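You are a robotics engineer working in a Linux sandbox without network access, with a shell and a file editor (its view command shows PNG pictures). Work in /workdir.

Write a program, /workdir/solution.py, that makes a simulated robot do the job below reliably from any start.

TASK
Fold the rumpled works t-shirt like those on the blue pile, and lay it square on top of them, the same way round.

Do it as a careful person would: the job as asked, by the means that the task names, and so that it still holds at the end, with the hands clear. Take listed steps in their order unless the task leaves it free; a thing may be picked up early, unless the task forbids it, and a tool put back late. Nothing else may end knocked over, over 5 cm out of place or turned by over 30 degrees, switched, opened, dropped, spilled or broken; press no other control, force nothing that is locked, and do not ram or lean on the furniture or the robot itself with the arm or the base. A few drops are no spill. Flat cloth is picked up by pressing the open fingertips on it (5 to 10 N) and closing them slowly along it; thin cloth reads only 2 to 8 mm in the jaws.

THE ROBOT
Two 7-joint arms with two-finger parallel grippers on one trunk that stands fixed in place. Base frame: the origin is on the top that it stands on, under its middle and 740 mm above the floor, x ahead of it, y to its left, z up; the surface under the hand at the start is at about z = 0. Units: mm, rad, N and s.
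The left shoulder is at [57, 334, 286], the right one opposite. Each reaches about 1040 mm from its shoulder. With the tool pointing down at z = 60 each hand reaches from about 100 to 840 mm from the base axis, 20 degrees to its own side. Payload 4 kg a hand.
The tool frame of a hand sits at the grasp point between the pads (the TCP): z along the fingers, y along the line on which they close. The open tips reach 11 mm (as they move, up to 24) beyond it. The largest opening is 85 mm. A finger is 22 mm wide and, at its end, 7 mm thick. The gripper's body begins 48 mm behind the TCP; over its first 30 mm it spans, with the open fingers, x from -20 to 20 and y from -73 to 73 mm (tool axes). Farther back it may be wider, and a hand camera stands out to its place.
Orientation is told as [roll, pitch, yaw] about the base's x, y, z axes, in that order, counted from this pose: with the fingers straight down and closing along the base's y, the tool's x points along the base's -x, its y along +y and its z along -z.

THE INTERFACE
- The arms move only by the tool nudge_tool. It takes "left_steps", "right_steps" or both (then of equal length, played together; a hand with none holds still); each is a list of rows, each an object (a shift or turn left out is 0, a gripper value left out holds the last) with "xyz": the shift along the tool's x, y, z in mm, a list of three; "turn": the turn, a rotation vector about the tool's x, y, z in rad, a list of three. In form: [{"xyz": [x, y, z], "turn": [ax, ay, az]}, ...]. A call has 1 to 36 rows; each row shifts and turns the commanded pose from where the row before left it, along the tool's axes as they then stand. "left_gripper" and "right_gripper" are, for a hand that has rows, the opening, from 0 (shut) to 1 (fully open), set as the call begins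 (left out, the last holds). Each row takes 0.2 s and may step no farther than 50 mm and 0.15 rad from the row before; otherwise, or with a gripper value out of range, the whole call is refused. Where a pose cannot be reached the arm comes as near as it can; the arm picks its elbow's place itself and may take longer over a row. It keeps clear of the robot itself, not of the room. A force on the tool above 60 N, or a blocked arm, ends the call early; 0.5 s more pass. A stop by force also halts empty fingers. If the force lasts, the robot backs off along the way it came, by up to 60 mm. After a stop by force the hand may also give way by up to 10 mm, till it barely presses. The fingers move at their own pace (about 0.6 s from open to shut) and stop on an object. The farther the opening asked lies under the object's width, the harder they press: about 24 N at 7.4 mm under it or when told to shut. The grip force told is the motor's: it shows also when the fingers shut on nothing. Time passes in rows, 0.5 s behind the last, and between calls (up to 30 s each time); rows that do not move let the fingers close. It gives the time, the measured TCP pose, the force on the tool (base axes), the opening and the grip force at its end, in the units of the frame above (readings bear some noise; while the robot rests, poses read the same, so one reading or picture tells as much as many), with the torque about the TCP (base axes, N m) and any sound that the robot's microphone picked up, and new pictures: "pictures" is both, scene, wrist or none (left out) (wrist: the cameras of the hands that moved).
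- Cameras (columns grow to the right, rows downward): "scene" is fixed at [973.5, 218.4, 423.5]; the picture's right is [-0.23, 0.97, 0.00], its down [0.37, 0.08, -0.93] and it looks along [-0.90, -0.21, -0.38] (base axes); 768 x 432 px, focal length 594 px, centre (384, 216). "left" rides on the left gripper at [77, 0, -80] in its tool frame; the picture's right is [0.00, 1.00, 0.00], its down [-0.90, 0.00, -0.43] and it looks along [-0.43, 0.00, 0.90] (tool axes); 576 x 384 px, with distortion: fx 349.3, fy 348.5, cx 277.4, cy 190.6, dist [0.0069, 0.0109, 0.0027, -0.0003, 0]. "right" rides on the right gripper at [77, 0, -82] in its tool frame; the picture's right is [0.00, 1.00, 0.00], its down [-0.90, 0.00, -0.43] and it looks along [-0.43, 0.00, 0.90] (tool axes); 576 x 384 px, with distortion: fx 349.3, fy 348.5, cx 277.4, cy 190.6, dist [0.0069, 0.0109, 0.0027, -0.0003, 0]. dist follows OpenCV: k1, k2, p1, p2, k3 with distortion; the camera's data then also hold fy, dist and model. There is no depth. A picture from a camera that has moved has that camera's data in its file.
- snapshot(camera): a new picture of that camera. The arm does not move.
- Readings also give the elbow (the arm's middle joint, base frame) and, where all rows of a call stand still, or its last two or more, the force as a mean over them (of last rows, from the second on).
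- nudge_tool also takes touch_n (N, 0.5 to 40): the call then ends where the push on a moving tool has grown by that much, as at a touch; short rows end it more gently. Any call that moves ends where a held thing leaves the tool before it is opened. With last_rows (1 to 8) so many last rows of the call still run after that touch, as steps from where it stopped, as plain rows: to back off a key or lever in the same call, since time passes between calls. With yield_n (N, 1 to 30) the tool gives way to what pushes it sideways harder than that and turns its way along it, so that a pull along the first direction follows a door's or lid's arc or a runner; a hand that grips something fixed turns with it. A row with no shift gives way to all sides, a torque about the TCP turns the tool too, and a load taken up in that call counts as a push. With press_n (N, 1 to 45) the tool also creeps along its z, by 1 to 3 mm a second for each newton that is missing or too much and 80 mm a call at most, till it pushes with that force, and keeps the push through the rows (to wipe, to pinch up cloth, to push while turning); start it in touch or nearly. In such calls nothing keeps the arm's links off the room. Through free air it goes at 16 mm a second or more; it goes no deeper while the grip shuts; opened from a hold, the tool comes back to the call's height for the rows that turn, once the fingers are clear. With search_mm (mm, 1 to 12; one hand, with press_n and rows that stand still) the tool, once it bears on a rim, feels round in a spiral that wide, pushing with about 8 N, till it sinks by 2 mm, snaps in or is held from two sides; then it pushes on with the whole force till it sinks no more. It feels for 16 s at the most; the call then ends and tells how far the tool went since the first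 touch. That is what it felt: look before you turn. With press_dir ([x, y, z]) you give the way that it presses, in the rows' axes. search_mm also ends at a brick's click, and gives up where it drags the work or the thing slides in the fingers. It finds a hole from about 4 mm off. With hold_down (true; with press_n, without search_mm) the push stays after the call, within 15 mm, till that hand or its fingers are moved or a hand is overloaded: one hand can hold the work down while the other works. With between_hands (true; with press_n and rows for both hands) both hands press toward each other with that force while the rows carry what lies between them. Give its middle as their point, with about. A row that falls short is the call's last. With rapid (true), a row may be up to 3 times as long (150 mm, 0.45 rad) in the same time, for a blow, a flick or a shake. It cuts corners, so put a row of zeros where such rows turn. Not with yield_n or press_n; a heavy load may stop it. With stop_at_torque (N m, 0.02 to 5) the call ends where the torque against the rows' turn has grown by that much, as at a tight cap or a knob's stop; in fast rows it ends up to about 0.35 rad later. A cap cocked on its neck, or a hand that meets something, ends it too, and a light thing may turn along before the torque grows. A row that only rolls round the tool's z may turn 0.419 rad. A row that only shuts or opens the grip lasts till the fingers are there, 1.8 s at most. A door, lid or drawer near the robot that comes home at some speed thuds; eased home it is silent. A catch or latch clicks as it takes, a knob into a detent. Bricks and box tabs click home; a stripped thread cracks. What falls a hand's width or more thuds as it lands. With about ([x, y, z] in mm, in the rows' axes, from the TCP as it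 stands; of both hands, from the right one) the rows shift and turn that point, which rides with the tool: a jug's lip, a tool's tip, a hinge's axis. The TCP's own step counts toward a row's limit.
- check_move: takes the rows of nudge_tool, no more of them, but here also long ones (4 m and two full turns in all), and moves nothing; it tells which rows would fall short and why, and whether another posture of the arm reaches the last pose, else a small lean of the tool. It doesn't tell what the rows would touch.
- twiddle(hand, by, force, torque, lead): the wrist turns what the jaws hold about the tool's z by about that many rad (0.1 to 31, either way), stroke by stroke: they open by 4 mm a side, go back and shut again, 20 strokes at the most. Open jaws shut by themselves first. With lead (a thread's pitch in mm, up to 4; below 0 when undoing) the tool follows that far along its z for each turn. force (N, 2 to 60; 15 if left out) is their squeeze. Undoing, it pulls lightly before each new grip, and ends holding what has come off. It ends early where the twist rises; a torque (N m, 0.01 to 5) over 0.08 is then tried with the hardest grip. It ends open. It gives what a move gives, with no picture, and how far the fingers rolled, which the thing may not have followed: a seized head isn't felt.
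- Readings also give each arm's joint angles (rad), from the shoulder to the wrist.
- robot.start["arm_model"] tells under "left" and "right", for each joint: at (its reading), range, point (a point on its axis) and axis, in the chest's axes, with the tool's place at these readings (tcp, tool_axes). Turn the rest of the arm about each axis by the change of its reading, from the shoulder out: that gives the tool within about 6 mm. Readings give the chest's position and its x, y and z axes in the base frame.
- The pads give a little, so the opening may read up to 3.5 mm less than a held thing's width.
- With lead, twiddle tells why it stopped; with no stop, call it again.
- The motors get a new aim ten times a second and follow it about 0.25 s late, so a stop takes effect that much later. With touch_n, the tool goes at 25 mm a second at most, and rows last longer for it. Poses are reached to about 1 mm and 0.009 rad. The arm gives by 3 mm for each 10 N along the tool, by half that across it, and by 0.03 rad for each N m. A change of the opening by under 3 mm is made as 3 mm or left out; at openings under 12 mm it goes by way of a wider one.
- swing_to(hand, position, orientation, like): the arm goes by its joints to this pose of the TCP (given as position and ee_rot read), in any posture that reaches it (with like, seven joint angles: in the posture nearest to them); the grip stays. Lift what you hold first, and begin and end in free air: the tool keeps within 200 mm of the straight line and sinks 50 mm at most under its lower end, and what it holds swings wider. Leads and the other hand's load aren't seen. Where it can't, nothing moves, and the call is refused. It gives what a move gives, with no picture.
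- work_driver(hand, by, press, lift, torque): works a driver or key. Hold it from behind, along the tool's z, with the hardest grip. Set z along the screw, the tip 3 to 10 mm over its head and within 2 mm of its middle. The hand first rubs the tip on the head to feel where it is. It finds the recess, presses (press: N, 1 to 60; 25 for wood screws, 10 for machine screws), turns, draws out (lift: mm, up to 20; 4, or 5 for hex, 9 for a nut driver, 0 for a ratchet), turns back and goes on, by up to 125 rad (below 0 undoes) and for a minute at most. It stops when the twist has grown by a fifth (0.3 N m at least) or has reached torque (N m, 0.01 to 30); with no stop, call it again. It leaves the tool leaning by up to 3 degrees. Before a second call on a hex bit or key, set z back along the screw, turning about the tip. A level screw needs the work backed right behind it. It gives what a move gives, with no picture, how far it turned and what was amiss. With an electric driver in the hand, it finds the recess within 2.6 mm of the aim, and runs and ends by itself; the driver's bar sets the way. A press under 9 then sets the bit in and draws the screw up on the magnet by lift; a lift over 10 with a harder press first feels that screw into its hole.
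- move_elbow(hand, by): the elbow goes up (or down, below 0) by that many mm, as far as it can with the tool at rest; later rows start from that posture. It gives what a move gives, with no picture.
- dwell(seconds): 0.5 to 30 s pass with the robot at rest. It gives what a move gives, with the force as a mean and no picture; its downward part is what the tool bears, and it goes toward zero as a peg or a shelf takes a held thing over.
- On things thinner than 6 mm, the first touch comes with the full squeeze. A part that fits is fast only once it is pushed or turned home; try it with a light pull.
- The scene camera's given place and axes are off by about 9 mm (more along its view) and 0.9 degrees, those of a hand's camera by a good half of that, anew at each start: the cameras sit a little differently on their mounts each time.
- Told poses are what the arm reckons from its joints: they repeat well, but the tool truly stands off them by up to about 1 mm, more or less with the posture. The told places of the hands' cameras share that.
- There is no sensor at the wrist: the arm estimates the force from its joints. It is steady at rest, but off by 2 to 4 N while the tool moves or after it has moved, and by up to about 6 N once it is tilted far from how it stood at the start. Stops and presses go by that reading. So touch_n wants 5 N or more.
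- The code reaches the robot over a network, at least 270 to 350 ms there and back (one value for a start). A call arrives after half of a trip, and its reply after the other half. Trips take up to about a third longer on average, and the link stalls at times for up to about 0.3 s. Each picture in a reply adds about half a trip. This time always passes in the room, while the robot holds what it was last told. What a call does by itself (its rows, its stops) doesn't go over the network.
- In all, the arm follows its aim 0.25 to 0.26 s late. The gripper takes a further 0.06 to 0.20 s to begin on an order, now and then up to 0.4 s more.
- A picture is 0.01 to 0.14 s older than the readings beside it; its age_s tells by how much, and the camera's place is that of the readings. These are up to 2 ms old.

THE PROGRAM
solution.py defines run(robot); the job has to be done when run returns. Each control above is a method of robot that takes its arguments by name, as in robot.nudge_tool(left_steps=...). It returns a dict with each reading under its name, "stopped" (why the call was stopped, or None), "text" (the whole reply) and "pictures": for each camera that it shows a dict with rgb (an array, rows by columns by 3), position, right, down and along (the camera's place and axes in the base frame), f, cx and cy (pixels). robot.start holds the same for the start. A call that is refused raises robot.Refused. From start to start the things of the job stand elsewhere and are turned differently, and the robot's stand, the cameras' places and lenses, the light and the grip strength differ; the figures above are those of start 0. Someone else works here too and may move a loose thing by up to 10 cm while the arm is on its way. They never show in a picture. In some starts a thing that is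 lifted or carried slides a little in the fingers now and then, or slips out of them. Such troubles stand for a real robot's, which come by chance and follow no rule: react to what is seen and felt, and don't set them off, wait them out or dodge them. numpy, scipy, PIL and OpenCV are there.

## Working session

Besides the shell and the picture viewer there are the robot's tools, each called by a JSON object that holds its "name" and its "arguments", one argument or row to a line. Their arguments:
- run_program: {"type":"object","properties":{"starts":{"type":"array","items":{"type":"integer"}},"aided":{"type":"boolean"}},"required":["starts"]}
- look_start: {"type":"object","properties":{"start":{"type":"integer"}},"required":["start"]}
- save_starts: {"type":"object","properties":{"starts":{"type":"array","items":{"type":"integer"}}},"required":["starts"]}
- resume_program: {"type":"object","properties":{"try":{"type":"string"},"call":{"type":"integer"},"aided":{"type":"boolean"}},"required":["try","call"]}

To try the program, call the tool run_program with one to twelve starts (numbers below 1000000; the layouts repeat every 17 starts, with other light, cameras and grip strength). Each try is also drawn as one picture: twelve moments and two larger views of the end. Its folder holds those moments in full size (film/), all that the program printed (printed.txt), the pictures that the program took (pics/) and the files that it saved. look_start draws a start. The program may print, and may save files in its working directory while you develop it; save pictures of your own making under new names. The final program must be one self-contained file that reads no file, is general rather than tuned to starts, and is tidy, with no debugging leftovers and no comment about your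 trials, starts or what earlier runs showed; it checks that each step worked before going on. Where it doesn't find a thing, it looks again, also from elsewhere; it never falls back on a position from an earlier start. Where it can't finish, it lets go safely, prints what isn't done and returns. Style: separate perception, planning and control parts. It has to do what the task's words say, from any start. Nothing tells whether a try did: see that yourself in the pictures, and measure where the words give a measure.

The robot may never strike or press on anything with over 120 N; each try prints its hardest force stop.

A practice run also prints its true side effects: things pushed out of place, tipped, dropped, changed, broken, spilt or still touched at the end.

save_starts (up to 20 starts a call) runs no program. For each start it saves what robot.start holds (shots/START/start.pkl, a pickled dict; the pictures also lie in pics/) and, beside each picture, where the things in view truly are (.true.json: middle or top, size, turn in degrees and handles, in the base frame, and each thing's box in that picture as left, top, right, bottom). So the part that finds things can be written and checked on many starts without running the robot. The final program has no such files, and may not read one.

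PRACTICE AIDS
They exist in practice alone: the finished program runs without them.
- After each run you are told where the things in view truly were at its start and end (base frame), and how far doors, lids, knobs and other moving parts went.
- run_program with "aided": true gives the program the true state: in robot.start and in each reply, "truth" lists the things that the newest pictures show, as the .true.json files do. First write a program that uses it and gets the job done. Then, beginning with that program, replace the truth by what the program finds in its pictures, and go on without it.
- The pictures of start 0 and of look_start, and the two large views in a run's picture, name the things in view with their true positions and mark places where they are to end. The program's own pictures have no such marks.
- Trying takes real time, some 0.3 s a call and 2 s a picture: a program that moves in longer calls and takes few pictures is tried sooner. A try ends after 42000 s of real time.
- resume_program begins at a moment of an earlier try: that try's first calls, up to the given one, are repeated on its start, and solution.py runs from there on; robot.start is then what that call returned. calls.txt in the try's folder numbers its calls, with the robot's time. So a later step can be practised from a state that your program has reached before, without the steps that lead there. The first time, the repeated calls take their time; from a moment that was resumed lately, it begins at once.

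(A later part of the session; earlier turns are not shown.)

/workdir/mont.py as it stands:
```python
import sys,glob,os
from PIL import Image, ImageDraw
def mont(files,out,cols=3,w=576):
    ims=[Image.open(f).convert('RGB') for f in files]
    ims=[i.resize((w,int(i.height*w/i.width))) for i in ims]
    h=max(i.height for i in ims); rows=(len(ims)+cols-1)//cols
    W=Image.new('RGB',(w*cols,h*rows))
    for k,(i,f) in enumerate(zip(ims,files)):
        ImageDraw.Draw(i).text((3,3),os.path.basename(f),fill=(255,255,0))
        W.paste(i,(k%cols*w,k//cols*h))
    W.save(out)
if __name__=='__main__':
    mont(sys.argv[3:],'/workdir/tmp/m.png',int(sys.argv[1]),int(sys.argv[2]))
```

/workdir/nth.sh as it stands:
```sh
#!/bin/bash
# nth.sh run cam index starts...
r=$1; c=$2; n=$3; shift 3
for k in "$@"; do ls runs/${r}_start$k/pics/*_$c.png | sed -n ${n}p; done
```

View /workdir/tmp/a.png

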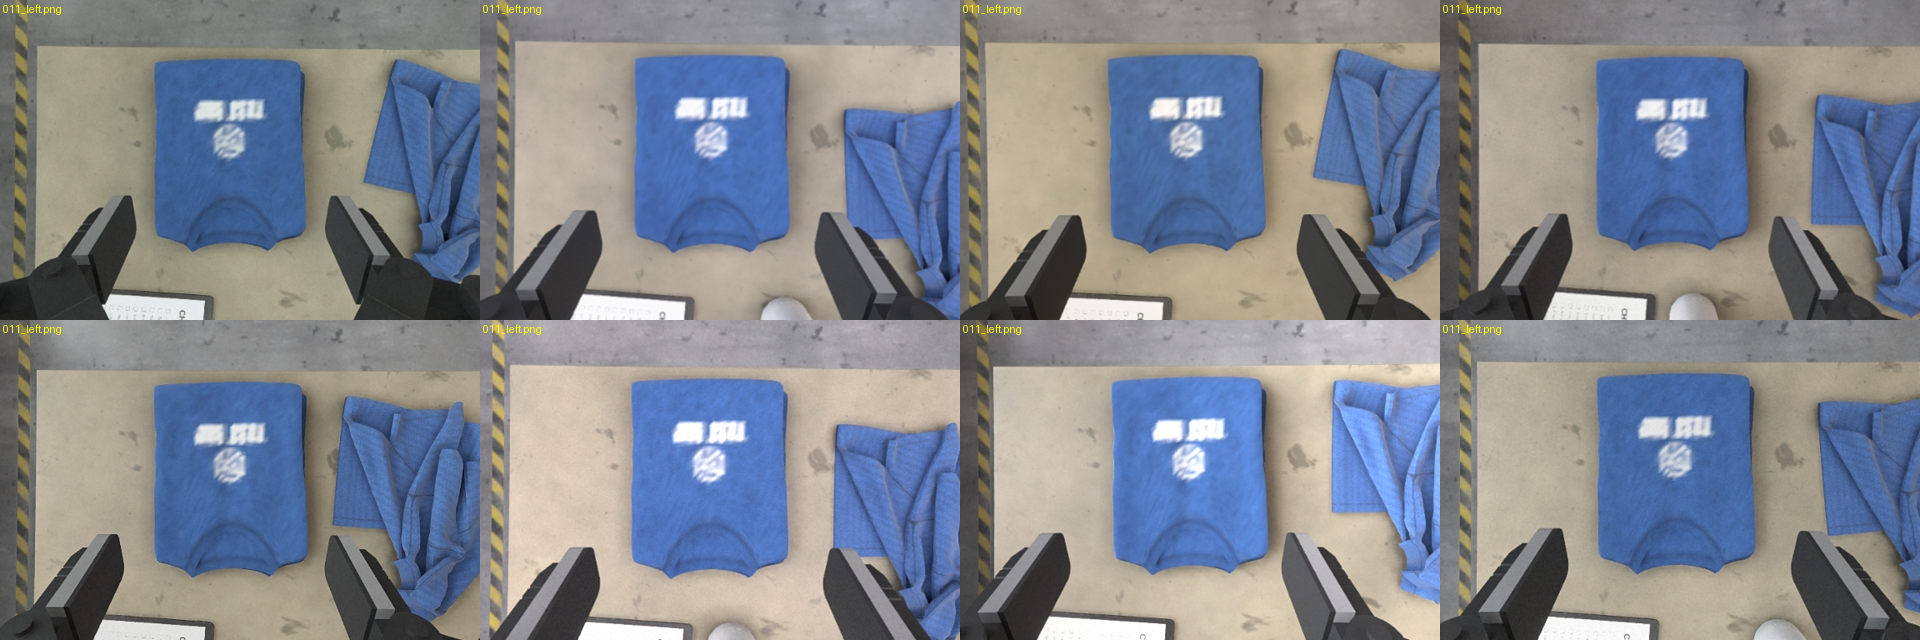

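View /workdir/tmp/m.png

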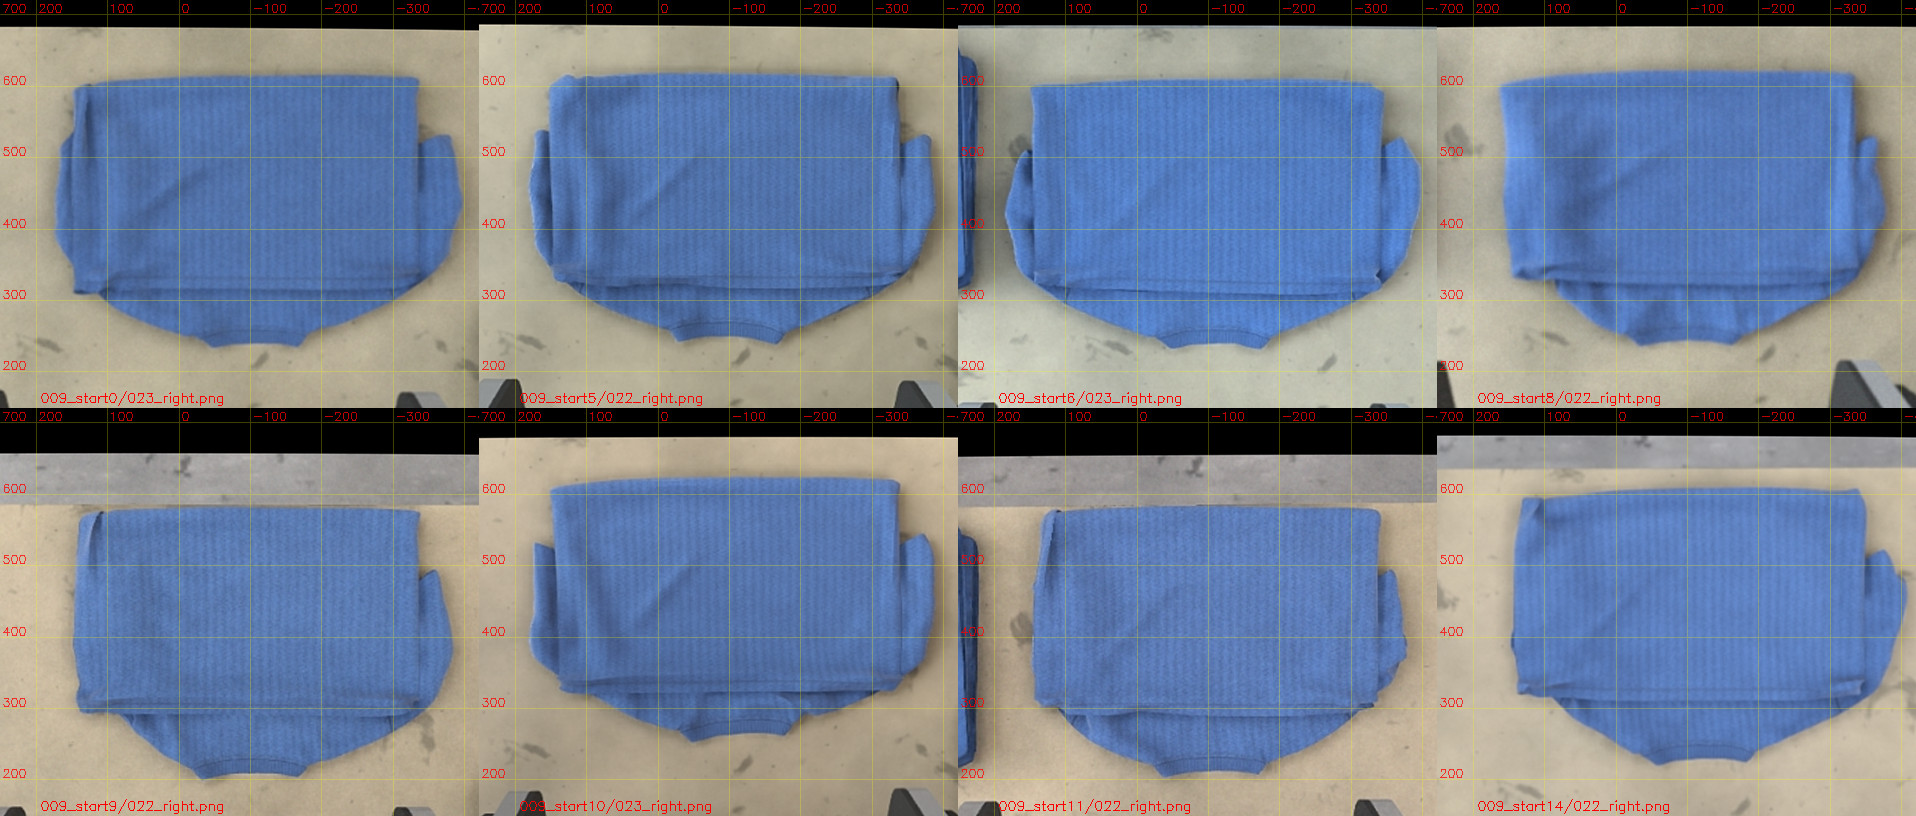

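```bash
cd /workdir && python3 view.py "150,720,-420,250" 1.4 15 4 $(./nth.sh 009 right 11 0 6 10 11) $(./nth.sh 009 right 15 0 6 10 11) && cp tmp/m.png tmp/a.png && python3 mont.py 4 480 $(./nth.sh 009 left 19 0 10 15 16) $(for k in 0 10 15 16; do ls runs/009_start$k/film/* | tail -1; done); for k in 0 6 10 11; do grep -E "^(H:|flap|packet|\()" runs/009_start$k/log.txt | cut -c1-130; done; ls runs/009_start10/film
```

```text
(75, 0, 'fold')
H: neck 232.0 fold 606.0 sides 142.0 -338.0 left profile [(70, np.float64(106.0)), (90, np.float64(142.0)), (110, np.float64(144.0
flap: fold 612.0 left far/near 74.0 120.0 right -312.0 profile [(50, np.float64(88.0)), (70, np.float64(114.0)), (90, np.float64(1
packet: x 244.0 676.0 far 220.0 -28.0 near 202.0 -52.0
(130, 0, 'collar')
H: neck 236.0 fold 608.0 sides 150.0 -344.0 left profile [(70, np.float64(118.0)), (90, np.float64(148.0)), (110, np.float64(168.0
flap: fold 612.0 left far/near 78.0 74.0 right -306.0 profile [(50, np.float64(74.0)), (70, np.float64(74.0)), (90, np.float64(76.
packet: x 238.0 612.0 far 158.0 -114.0 near 142.0 -130.0
(130, 1, 'fold')
H: neck 250.0 fold 614.0 sides 152.0 -332.0 left profile [(70, np.float64(138.0)), (90, np.float64(144.0)), (110, np.float64(170.0
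flap: fold 616.0 left far/near 86.0 78.0 right -292.0 profile [(50, np.float64(74.0)), (70, np.float64(78.0)), (90, np.float64(78.
packet: x 250.0 618.0 far 214.0 -56.0 near 188.0 -80.0
(130, 1, 'collar')
H: neck 202.0 fold 576.0 sides 138.0 -334.0 left profile [(70, np.float64(96.0)), (90, np.float64(112.0)), (110, np.float64(146.0)
flap: fold 580.0 left far/near 62.0 62.0 right -310.0 profile [(50, np.float64(56.0)), (70, np.float64(62.0)), (90, np.float64(62.
packet: x 200.0 602.0 far 174.0 -88.0 near 136.0 -108.0
00_0s.png
01_16s.png
02_26s.png
03_43s.png
04_57s.png
05_71s.png
06_85s.png
07_98s.png
08_107s.png
09_130s.png
10_140s.png
11_150s.png
```

View /workdir/tmp/a.png

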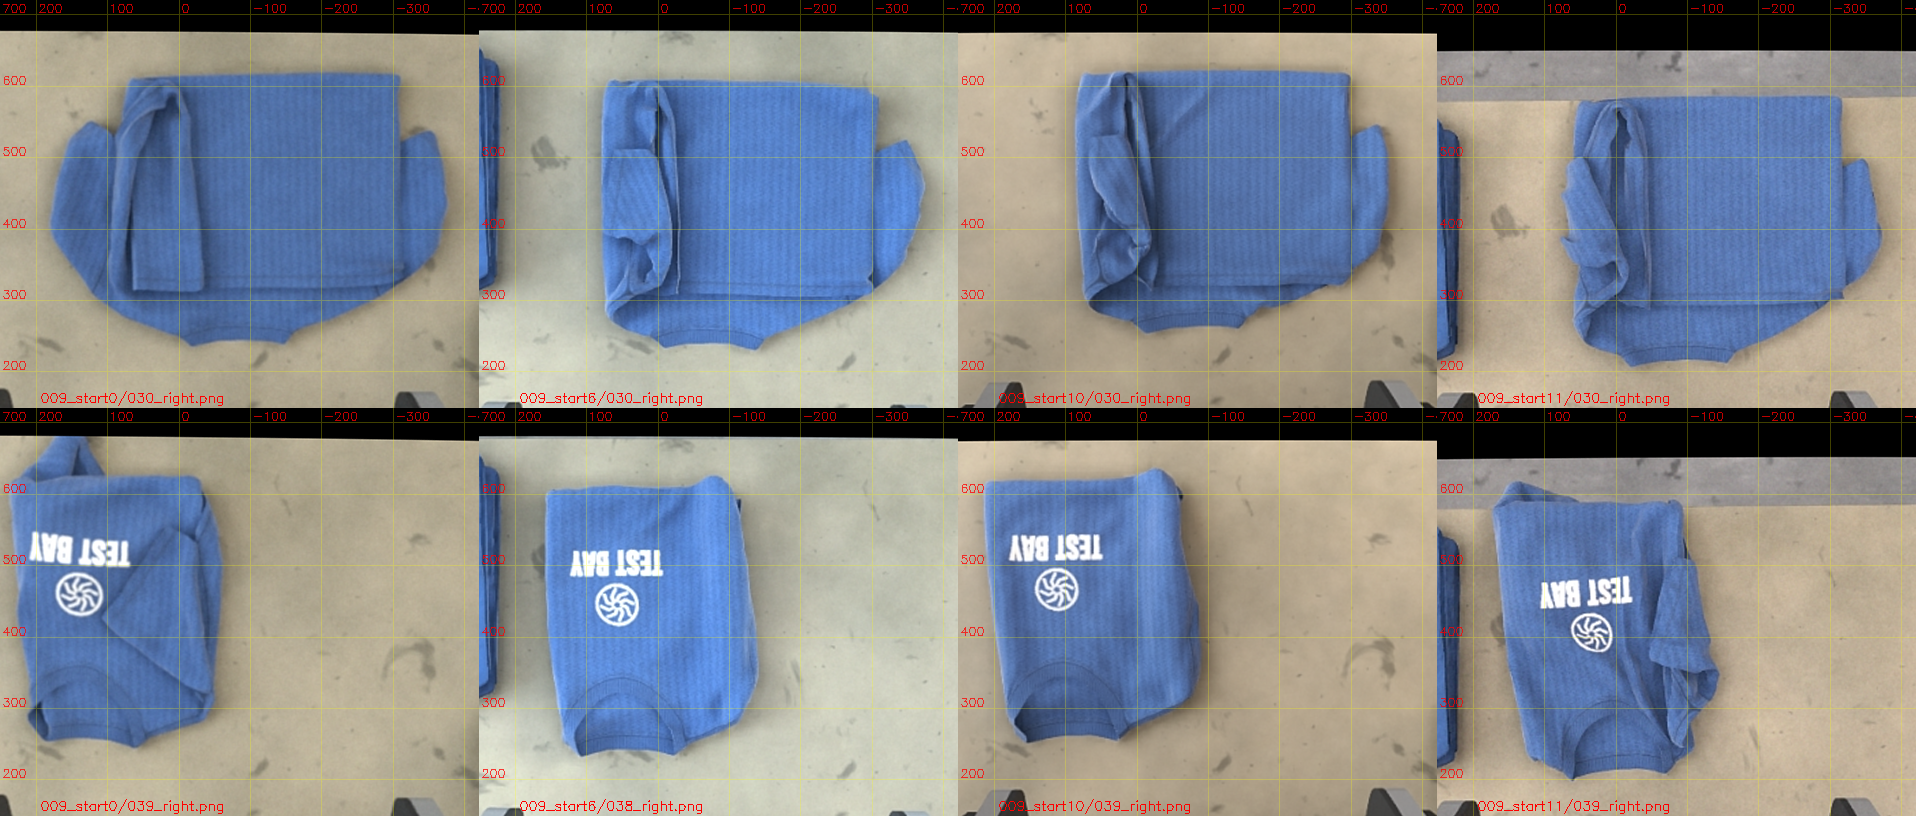

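View /workdir/tmp/m.png

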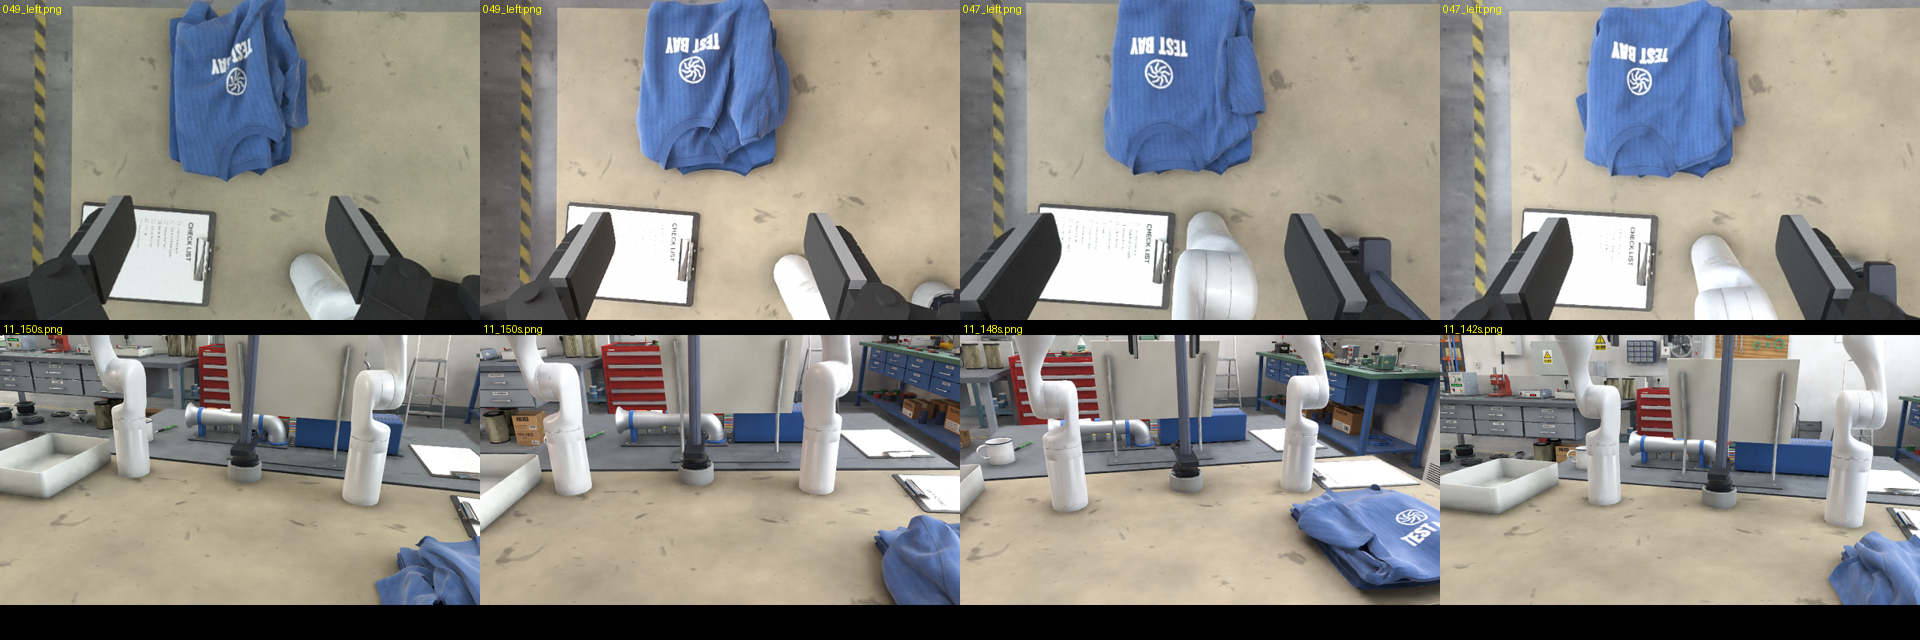

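```bash
cd /workdir && which gcc g++ cc; python3 -c "import numba" ; grep -E "cloth|half|drape|release" runs/009_start6/log.txt | cut -c1-220; cat kin.py | head -60
```

```text
      cloth [[378, 135, 2], [326, -356, 2], [507, -81, 30], [575, -93, 28]] neck [571.0, 29.0, 15.0] open 0.31 top 78.0
      cloth [[263, 129, 698], [259, -333, 713], [300, -330, 167], [304, 101, 166]] neck [257.0, -98.0, 65.0] open 0.1 top 725.0
12 half t=56.1 06:59:07  | l [338, 132, 40] F0 w3.9 g41 | r [341, -319, 42] F3 w3.3 g41
      cloth [[338, 144, 15], [341, -333, 28], [421, -329, 1], [417, 125, 1]] neck [243.0, -103.0, 2.0] open 0.51 top 34.0
13 release t=59.2 07:00:58  | l [321, 131, 131] F0 w30.0 g0 | r [322, -320, 130] F1 w30.0 g0
      cloth [[328, 144, 15], [324, -335, 17], [421, -329, 1], [417, 125, 1]] neck [243.0, -103.0, 2.0] open 0.51 top 31.0
19 release t=81.6 07:09:56  | l [369, -21, 140] F0 w29.7 g0 | r [583, -21, 142] F4 w29.7 g0
      cloth [[313, -23, 23], [319, -298, 17], [422, -319, 1], [408, 31, 17]] neck [242.0, -66.0, 2.0] open 0.41 top 47.0
      cloth [[323, -81, 443], [316, -93, 147], [410, -65, 24], [395, -109, 376]] neck [258.0, -52.0, 374.0] open 0.08 top 538.0
25 drape t=104.0 07:20:33  | l [304, -86, 56] F0 w6.0 g23 | r [582, -84, 60] F1 w6.3 g35
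      cloth [[325, -54, 2], [310, 5, 5], [425, -70, 1], [384, -11, 5]] neck [246.0, 40.0, 2.0] open 0.27 top 67.0
26 release t=107.8 07:23:12  | l [304, -104, 146] F0 w30.0 g0 | r [582, -102, 148] F3 w29.7 g0
      cloth [[325, -60, 2], [309, 4, 2], [426, -70, 1], [384, -10, 5]] neck [244.0, 43.0, 2.0] open 0.29 top 53.0
      cloth [[671, 299, 342], [670, 168, 34], [609, 443, 191], [657, 231, 250]] neck [649.0, 418.0, 406.0] open 0.14 top 443.0
      cloth [[425, 295, 46], [663, 173, 13], [540, 453, 40], [483, 217, 1]] neck [342.0, 418.0, 63.0] open 0.3 top 115.0
34 release t=138.2 07:42:09  | l [338, 480, 179] F0 w30.0 g0 | r [341, 269, 180] F3 w30.0 g0
      cloth [[427, 295, 43], [663, 173, 13], [541, 453, 40], [484, 216, 1]] neck [325.0, 416.0, 41.0] open 0.31 top 114.0
import numpy as np, pickle
from scipy.spatial.transform import Rotation as Rot
from lib import *
class Arm:
    def __init__(s,start,h):
        m=start['arm_model'][h]; s.at=np.array(m['at']); s.rng=np.array(m['range'])
        s.c=np.array(start['chest position'])
        s.pt=np.array(m['point'])+s.c; s.ax=np.array(m['axis']); s.ax/=np.linalg.norm(s.ax,axis=1)[:,None]
        s.tcp=np.array(m['tcp'])+s.c; s.R=Rot.from_matrix(np.array(m['tool_axes']).T).as_matrix()
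    def fk(s,q):
        R=np.eye(3); t=np.zeros(3); P=[];A=[]
        for i in range(7):
            P.append(R@s.pt[i]+t); A.append(R@s.ax[i])
            a=s.ax[i]; th=q[i]-s.at[i]
            K=np.array([[0,-a[2],a[1]],[a[2],0,-a[0]],[-a[1],a[0],0]])
            Q=np.eye(3)+np.sin(th)*K+(1-np.cos(th))*K@K
            t=t+R@(s.pt[i]-Q@s.pt[i]); R=R@Q
        return R@s.tcp+t,R@s.R,np.array(P),np.array(A)
    def ik(s,p,Rg,q,it=60,margin=0.03):
        q=np.array(q,float); lo=s.rng[:,0]+margin; hi=s.rng[:,1]-margin
        for _ in range(it):
            x,R,P,A=s.fk(q)
            e=np.r_[(p-x)/300,Rot.from_matrix(Rg@R.T).as_rotvec()]
            if np.linalg.norm(e)<1e-3: break
            J=np.r_[np.cross(A,x-P).T/300,A.T]
            n=np.linalg.norm(e)
            if n>0.3: e=e*0.3/n
            act=np.ones(7,bool)
            for _ in range(3):
                Ja=J*act
                dq=Ja.T@np.linalg.solve(Ja@Ja.T+1e-3*np.eye(6),e)
                bad=((q+dq>hi)&(q>=hi-1e-9))|((q+dq<lo)&(q<=lo+1e-9))
                if not (bad&act).any(): break
                act&=~bad
            q=np.clip(q+dq,lo,hi)
        x,R,P,A=s.fk(q)
        return q,np.linalg.norm(p-x),Rot.from_matrix(Rg@R.T).magnitude()
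START=pickle.load(open('/workdir/shots/0/start.pkl','rb'))
ARM={h:Arm(START,h) for h in HANDS}
if __name__=='__main__':
    a=ARM['left']
    x,R,P,A=a.fk(np.zeros(7)); print(x,P.round(),A.round(2))
    print(a.fk([-0.176, 0.37, -0.637, 1.028, 0.134, 2.007, 2.738])[0])
    for pitch in (0,-25,-45,-70,-90):
        print('pitch',pitch,'(tool leaning forward); rows z, columns x 150..950, y=250')
        for z in (900,800,700,600,500,400,300,150,10):
            line=''
            for x in range(150,1000,50):
                Rg=Rot.from_euler('y',np.radians(pitch)).as_matrix()@O(0,0,180)
                q,e,r=a.ik(np.array([x,250,z]),Rg,[0.1,0.3,0,1.5,0,1.2,0.])
                line+=' #' if e<2 and r<0.01 else ' .'
            print('%4d'%z,line)which: no gcc in (/usr/local/sbin:/usr/local/bin:/usr/sbin:/usr/bin:/sbin:/bin)
which: no g++ in (/usr/local/sbin:/usr/local/bin:/usr/sbin:/usr/bin:/sbin:/bin)
which: no cc in (/usr/local/sbin:/usr/local/bin:/usr/sbin:/usr/bin:/sbin:/bin)
Traceback (most recent call last):
  File "<string>", line 1, in <module>
    import numba
ModuleNotFoundError: No module named 'numba'
```

```bash
cd /workdir && cat > sim2d.py <<'EOF'
import numpy as np, cv2
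def rows(pts,step=45,ramp=3,hold=0):
    pts=np.array(pts,float); T=np.r_[0,np.cumsum(np.linalg.norm(np.diff(pts,axis=0),axis=1))]/step
    n=1
    while True:
        k=np.arange(1,n+1); v=np.minimum(1,np.minimum(k,n+1-k)/ramp)
        if v.sum()>=T[-1]: break
        n+=1
    s=np.r_[0,np.cumsum(v)/v.sum()*T[-1],[T[-1]]*hold]
    return np.c_[np.interp(s,T,pts[:,0]),np.interp(s,T,pts[:,1])]
def simulate(paths,L,c=17.,drag=0.5,quad=0.003,mu=0.6,light=0.,N=40,extra=1.0):
    B=len(paths); K=max(map(len,paths)); P=np.array([np.vstack([p,np.repeat(p[-1:],K-len(p),0)]) for p in paths])
    f=lambda v:np.broadcast_to(np.array(v,float),(B,)).copy()[:,None]
    L,c,drag,quad,mu,light=map(f,(L,c,drag,quad,mu,light)); h=L/N; g=9810.; dt=2.5e-4
    s=np.arange(N+1)*h; m=np.where(s>L-light,0.3,1.)
    x=np.repeat(P[:,:1],N+1,1).copy(); x[...,1]-=s; low=np.minimum(x[...,1],0); x[...,0]+=low*np.sign(P[:,3:4,0]-P[:,:1,0]); x[...,1]-=low
    v=x*0; hand=P[:,0].copy(); out=[]; EA=g*500/0.015; EI=g*c**3*m[:,1:-1]
    for i in range(int(((K-1)*0.2+extra)/dt)):
        t=i*dt/0.2; k=min(int(t),K-2); a=min(t-k,1); aim=P[:,k]*(1-a)+P[:,k+1]*a
        hv=(aim-hand)/0.1; hand+=hv*dt; x[:,0]=hand; v[:,0]=hv
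        d=x[:,1:]-x[:,:-1]; l=np.sqrt((d*d).sum(2)); u=d/l[...,None]; n=u[...,::-1]*[-1,1]; dv=v[:,1:]-v[:,:-1]
        T=(EA*(l/h-1)+2500*(dv*u).sum(2))*m[:,1:]
        ang=np.arctan2((n[:,:-1]*u[:,1:]).sum(2),(u[:,:-1]*u[:,1:]).sum(2)); w=(dv*n).sum(2)/l
        M=np.zeros((B,N+1)); M[:,1:-1]=EI/h*(ang+0.03*(w[:,1:]-w[:,:-1]))
        S=T[...,None]*u+((M[:,:-1]-M[:,1:])/l)[...,None]*n
        F=x*0; F[:,:-1]+=S; F[:,1:]-=S
        acc=F/(m*h)[...,None]; acc[...,1]-=g
        nn=np.concatenate([n,n[:,-1:]],1); vn=(v*nn).sum(2); acc-=((drag+quad*abs(vn))*vn)[...,None]*nn
        v+=acc*dt; pen=np.maximum(-(x[...,1]/dt+v[...,1]),0); v[...,1]+=pen
        v[...,0]-=np.clip(v[...,0],-mu*pen,mu*pen); x+=v*dt
        if i%800==0: out.append(x.copy())
    out.append(x.copy()); return np.array(out).transpose(1,0,2,3)
def draw(R,names,box,cols=4,sc=0.8):
    ims=[]
    for r,nm in zip(R,names):
        im=np.full((int(box[2]*sc)+30,int((box[1]-box[0])*sc),3),255,np.uint8)
        tf=lambda p:np.c_[(p[:,0]-box[0])*sc,(box[2]-p[:,1])*sc+10].astype(np.int32)
        for y in range(box[0]//100*100,box[1],100): cv2.polylines(im,[tf(np.array([[y,0],[y,box[2]]]))],False,(235,235,235)); cv2.putText(im,str(y),tuple(map(int,tf(np.array([[y,-20]]))[0])),0,0.35,(0,0,0))
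        for j,x in enumerate(r[:-1]): cv2.polylines(im,[tf(x)],False,(int(255-255*j/len(r)),160,int(255*j/len(r))),1,cv2.LINE_AA)
        cv2.polylines(im,[tf(r[-1])],False,(0,0,0),2,cv2.LINE_AA); cv2.putText(im,nm,(3,12),0,0.42,(0,0,200)); ims.append(im)
    while len(ims)%cols: ims.append(ims[0]*0)
    cv2.imwrite('/workdir/tmp/m.png',np.vstack([np.hstack(ims[i:i+cols]) for i in range(0,len(ims),cols)]))
if __name__=='__main__':
    V=[(c,d,q) for c in (12,20,30) for d,q in ((0.3,0),(2,0),(0.3,0.01),(5,0))]
    H=rows([(3,712),(103,607),(381,329),(358,274),(204,152),(80,24)])
    Rl=rows([(66,515),(196,385),(306,280),(276,230),(136,143),(30,41)])
    R=simulate([H]*12+[Rl]*12,[671]*12+[530]*12,*np.array(V*2).T,light=[0]*12+[158]*12)
    nm=[]
    for r,v in zip(R,V*2): nm.append('%s end %.0f fold %.0f h %.0f'%(v,r[-1,-1,0],r[-1,:,0].max(),r[-1,15:,1].max())); print(nm[-1])
    draw(R[4:8].tolist() and np.r_[R[4:8],R[16:20]],nm[4:8]+nm[16:20],(-150,450,720),sc=0.6)
EOF
time python3 sim2d.py
```

```text
(12, 0.3, 0) end -20 fold 364 h 0
(12, 2, 0) end 1 fold 365 h 16
(12, 0.3, 0.01) end 8 fold 377 h 0
(12, 5, 0) end -9 fold 362 h 14
(20, 0.3, 0) end 27 fold 380 h 16
(20, 2, 0) end 19 fold 374 h 17
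(20, 0.3, 0.01) end 20 fold 374 h 17
(20, 5, 0) end 9 fold 374 h 15
(30, 0.3, 0) end 21 fold 373 h 26
(30, 2, 0) end 13 fold 370 h 25
(30, 0.3, 0.01) end 13 fold 370 h 25
(30, 5, 0) end 3 fold 367 h 25
(12, 0.3, 0) end 49 fold 300 h 1
(12, 2, 0) end 54 fold 273 h 9
(12, 0.3, 0.01) end 54 fold 273 h 9
(12, 5, 0) end 54 fold 260 h 8
(20, 0.3, 0) end 51 fold 293 h 16
(20, 2, 0) end 51 fold 293 h 16
(20, 0.3, 0.01) end 51 fold 293 h 16
(20, 5, 0) end 51 fold 293 h 16
(30, 0.3, 0) end 51 fold 288 h 26
(30, 2, 0) end 51 fold 288 h 26
(30, 0.3, 0.01) end 50 fold 288 h 26
(30, 5, 0) end 50 fold 288 h 26
real	0m5.229s
user	0m5.258s
sys	0m0.032s
```

View /workdir/tmp/m.png

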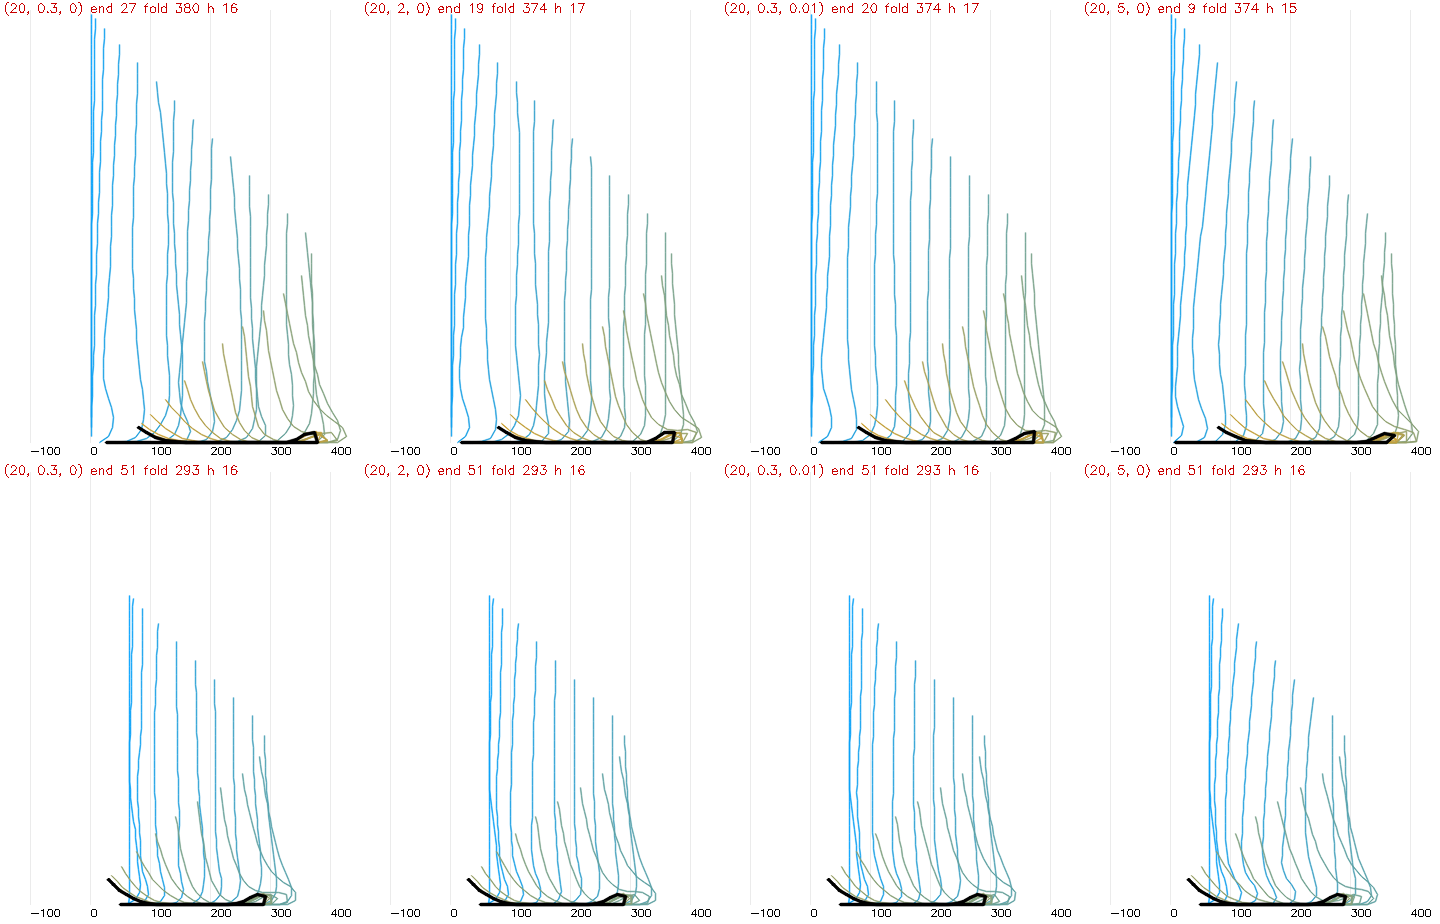

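```bash
cd /workdir && for k in 0 6 10 11 15 16; do grep -A3 -E " lift t" runs/009_start$k/log.txt | grep -E "lift|cloth" | cut -c1-150 | paste - - | sed 's/t=[0-9.]* [0-9:]*//; s/F[-0-9]* w[0-9.]* g[0-9]*//g; s/  */ /g' | cut -c1-200; done; cat > t2.py <<'EOF'
from sim2d import *
V=[(c,d,0,mu) for c in (20,30) for d in (5,10,15) for mu in (0.25,0.8)]
H=rows([(3,712),(103,607),(381,329),(358,274),(204,152),(80,24)])
Rl=rows([(66,515),(196,385),(306,280),(276,230),(136,143),(30,41)])
R=simulate([H]*12+[Rl]*12,[671]*12+[372]*12,*np.array(V*2).T)
for r,v in zip(R,V*2): print('%s end %.0f fold %.0f h %.0f'%(v,r[-1,-1,0],r[-1,:,0].max(),r[-1,15:,1].max()))
EOF
python3 t2.py
```

```text
11 lift | l [252, 131, 726] | r [248, -321, 724] 	 cloth [[263, 133, 701], [258, -329, 712], [293, -354, 165], [328, 139, 168]] neck [253.0, -97.0, 62.0] open 0.09 top 725.0
24 lift | l [302, 0, 531] | r [581, -1, 532] 	 cloth [[542, 1, 245], [486, 18, 56], [467, 10, 7], [420, 25, 390]] neck [277.0, -7.0, 338.0] open 0.09 top 530.0
32 lift | l [275, 611, 450] | r [280, 439, 449] 	 cloth [[294, 530, 182], [330, 529, 226], [334, 578, 152], [253, 401, 135]] neck [242.0, 476.0, 86.0] open 0.08 top 460.0
11 lift | l [251, 130, 724] | r [249, -321, 723] 	 cloth [[263, 129, 698], [259, -333, 713], [300, -330, 167], [304, 101, 166]] neck [257.0, -98.0, 65.0] open 0.1 top 725.0
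24 lift | l [306, -51, 528] | r [581, -50, 531] 	 cloth [[323, -81, 443], [316, -93, 147], [410, -65, 24], [395, -109, 376]] neck [258.0, -52.0, 374.0] open 0.08 top 538.0
32 lift | l [667, 480, 429] | r [668, 268, 432] 	 cloth [[671, 299, 342], [670, 168, 34], [609, 443, 191], [657, 231, 250]] neck [649.0, 418.0, 406.0] open 0.14 top 443.0
11 lift | l [250, 131, 725] | r [250, -320, 725] 	 cloth [[262, 135, 697], [267, -329, 707], [338, -333, 168], [273, 169, 168]] neck [269.0, -97.0, 65.0] open 0.1 top 724.0
24 lift | l [320, 0, 530] | r [584, 0, 529] 	 cloth [[325, -44, 457], [319, -35, 148], [427, -12, 18], [406, -48, 384]] neck [277.0, 9.0, 364.0] open 0.07 top 537.0
32 lift | l [275, 621, 449] | r [277, 427, 447] 	 cloth [[317, 449, 142], [294, 576, 115], [342, 551, 163], [288, 406, 172]] neck [274.0, 554.0, 96.0] open 0.09 top 465.0
11 lift | l [224, 131, 724] | r [225, -320, 726] 	 cloth [[235, 134, 700], [241, -329, 704], [242, -370, 172], [309, 135, 170]] neck [239.0, -94.0, 64.0] open 0.11 top 724.0
24 lift | l [267, -52, 530] | r [545, -48, 528] 	 cloth [[493, -54, 261], [440, -36, 67], [341, -74, 53], [364, -28, 519]] neck [219.0, -75.0, 416.0] open 0.09 top 556.0
32 lift | l [567, 465, 430] | r [567, 283, 428] 	 cloth [[413, 229, 41], [527, 121, 2], [548, 350, 259], [623, 270, 218]] neck [560.0, 361.0, 416.0] open 0.17 top 442.0
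11 lift | l [224, 132, 726] | r [226, -320, 725] 	 cloth [[236, 136, 696], [245, -331, 705], [289, -323, 165], [308, 122, 171]] neck [239.0, -89.0, 64.0] open 0.1 top 727.0
24 lift | l [266, -50, 532] | r [546, -49, 530] 	 cloth [[282, -83, 465], [286, -97, 133], [332, -70, 33], [355, -35, 498]] neck [214.0, -62.0, 398.0] open 0.08 top 559.0
32 lift | l [176, 482, 450] | r [178, 266, 451] 	 cloth [[194, 291, 146], [191, 414, 140], [217, 419, 125], [135, 297, 225]] neck [166.0, 409.0, 89.0] open 0.09 top 462.0
11 lift | l [252, 130, 725] | r [250, -321, 725] 	 cloth [[263, 135, 697], [269, -327, 701], [298, -344, 164], [302, 97, 167]] neck [252.0, -95.0, 63.0] open 0.09 top 725.0
24 lift | l [309, 0, 530] | r [584, 0, 532] 	 cloth [[326, -37, 447], [337, -44, 130], [429, -29, 14], [389, 10, 501]] neck [269.0, -4.0, 359.0] open 0.08 top 540.0
32 lift | l [226, 525, 451] | r [230, 324, 451] 	 cloth [[259, 343, 137], [247, 528, 105], [233, 569, 103], [215, 304, 180]] neck [229.0, 478.0, 82.0] open 0.1 top 460.0
(20, 5, 0, 0.25) end 6 fold 372 h 14
(20, 5, 0, 0.8) end 9 fold 375 h 14
(20, 10, 0, 0.25) end 3 fold 371 h 13
(20, 10, 0, 0.8) end 3 fold 372 h 13
(20, 15, 0, 0.25) end 15 fold 321 h 13
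(20, 15, 0, 0.8) end 2 fold 312 h 13
(30, 5, 0, 0.25) end -9 fold 358 h 26
(30, 5, 0, 0.8) end 4 fold 367 h 25
(30, 10, 0, 0.25) end -14 fold 354 h 26
(30, 10, 0, 0.8) end 3 fold 367 h 25
(30, 15, 0, 0.25) end 46 fold 319 h 25
(30, 15, 0, 0.8) end 1 fold 307 h 25
(20, 5, 0, 0.25) end 175 fold 275 h 17
(20, 5, 0, 0.8) end 178 fold 278 h 17
(20, 10, 0, 0.25) end 147 fold 259 h 18
(20, 10, 0, 0.8) end 147 fold 263 h 17
(20, 15, 0, 0.25) end 124 fold 248 h 17
(20, 15, 0, 0.8) end 125 fold 251 h 17
(30, 5, 0, 0.25) end 1447152 fold 1447152 h 381
(30, 5, 0, 0.8) end -14830 fold -2 h 135
(30, 10, 0, 0.25) end 918 fold 1521 h 331
(30, 10, 0, 0.8) end 139402 fold 139402 h 1441
(30, 15, 0, 0.25) end 4280 fold 4280 h 585
(30, 15, 0, 0.8) end -956 fold -89 h 461
```

```bash
cd /workdir && sed -i 's/dt=2.5e-4/dt=2e-4/; s/i%800==0/i%1000==0/; s/0.03\*(w/0.012*(w/' sim2d.py && cat > t2.py <<'EOF'
from sim2d import *
Lh=366; T=262
V=[];P=[]
for ymax in (-15,5,30):
  for yt in (-70,-40):
    for z2,p3 in ((T-10,(-0.5*T,0.55*T)),(T-60,(-0.45*T,0.42*T))):
        V.append((ymax,yt,z2)); P.append(rows([(yt-160,Lh+160),(ymax,Lh-(ymax-yt)),(ymax,z2),p3,(-T,40)]))
for c,k,mu in ((25,10,0.3),(18,6,0.6)):
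    R=simulate(P,Lh,c,k,0,mu,N=26)
    nm=['%s end %.0f fold %.0f max %.0f h %.0f'%(v,r[-1,-1,0],r[-1,:,0].max(),r[:,:,0].max(),r[-1,6:,1].max()) for r,v in zip(R,V)]
    print(*nm,sep='\n')
    if c==25: draw(R,nm,(-330,100,540),sc=0.8)
EOF
python3 t2.py
```

```text
(-15, -70, 252) end -135 fold -30 max 17 h 20
(-15, -70, 202) end -137 fold -31 max 39 h 21
(-15, -40, 252) end -104 fold -15 max 35 h 21
(-15, -40, 202) end -110 fold -17 max 55 h 21
(5, -70, 252) end -136 fold -30 max 21 h 21
(5, -70, 202) end -136 fold -30 max 44 h 21
(5, -40, 252) end -108 fold -16 max 38 h 21
(5, -40, 202) end -102 fold -14 max 64 h 21
(30, -70, 252) end -136 fold -30 max 25 h 21
(30, -70, 202) end -131 fold -29 max 53 h 21
(30, -40, 252) end -104 fold -15 max 44 h 21
(30, -40, 202) end -106 fold -15 max 70 h 20
(-15, -70, 252) end -106 fold -10 max 28 h 14
(-15, -70, 202) end -107 fold -11 max 49 h 14
(-15, -40, 252) end -76 fold 5 max 47 h 15
(-15, -40, 202) end -77 fold 4 max 63 h 14
(5, -70, 252) end -107 fold -11 max 33 h 14
(5, -70, 202) end -106 fold -10 max 60 h 14
(5, -40, 252) end -76 fold 4 max 51 h 14
(5, -40, 202) end -75 fold 5 max 77 h 15
(30, -70, 252) end -106 fold -10 max 39 h 14
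(30, -70, 202) end -105 fold -10 max 65 h 14
(30, -40, 252) end -76 fold 5 max 59 h 14
(30, -40, 202) end -77 fold 4 max 85 h 14
```

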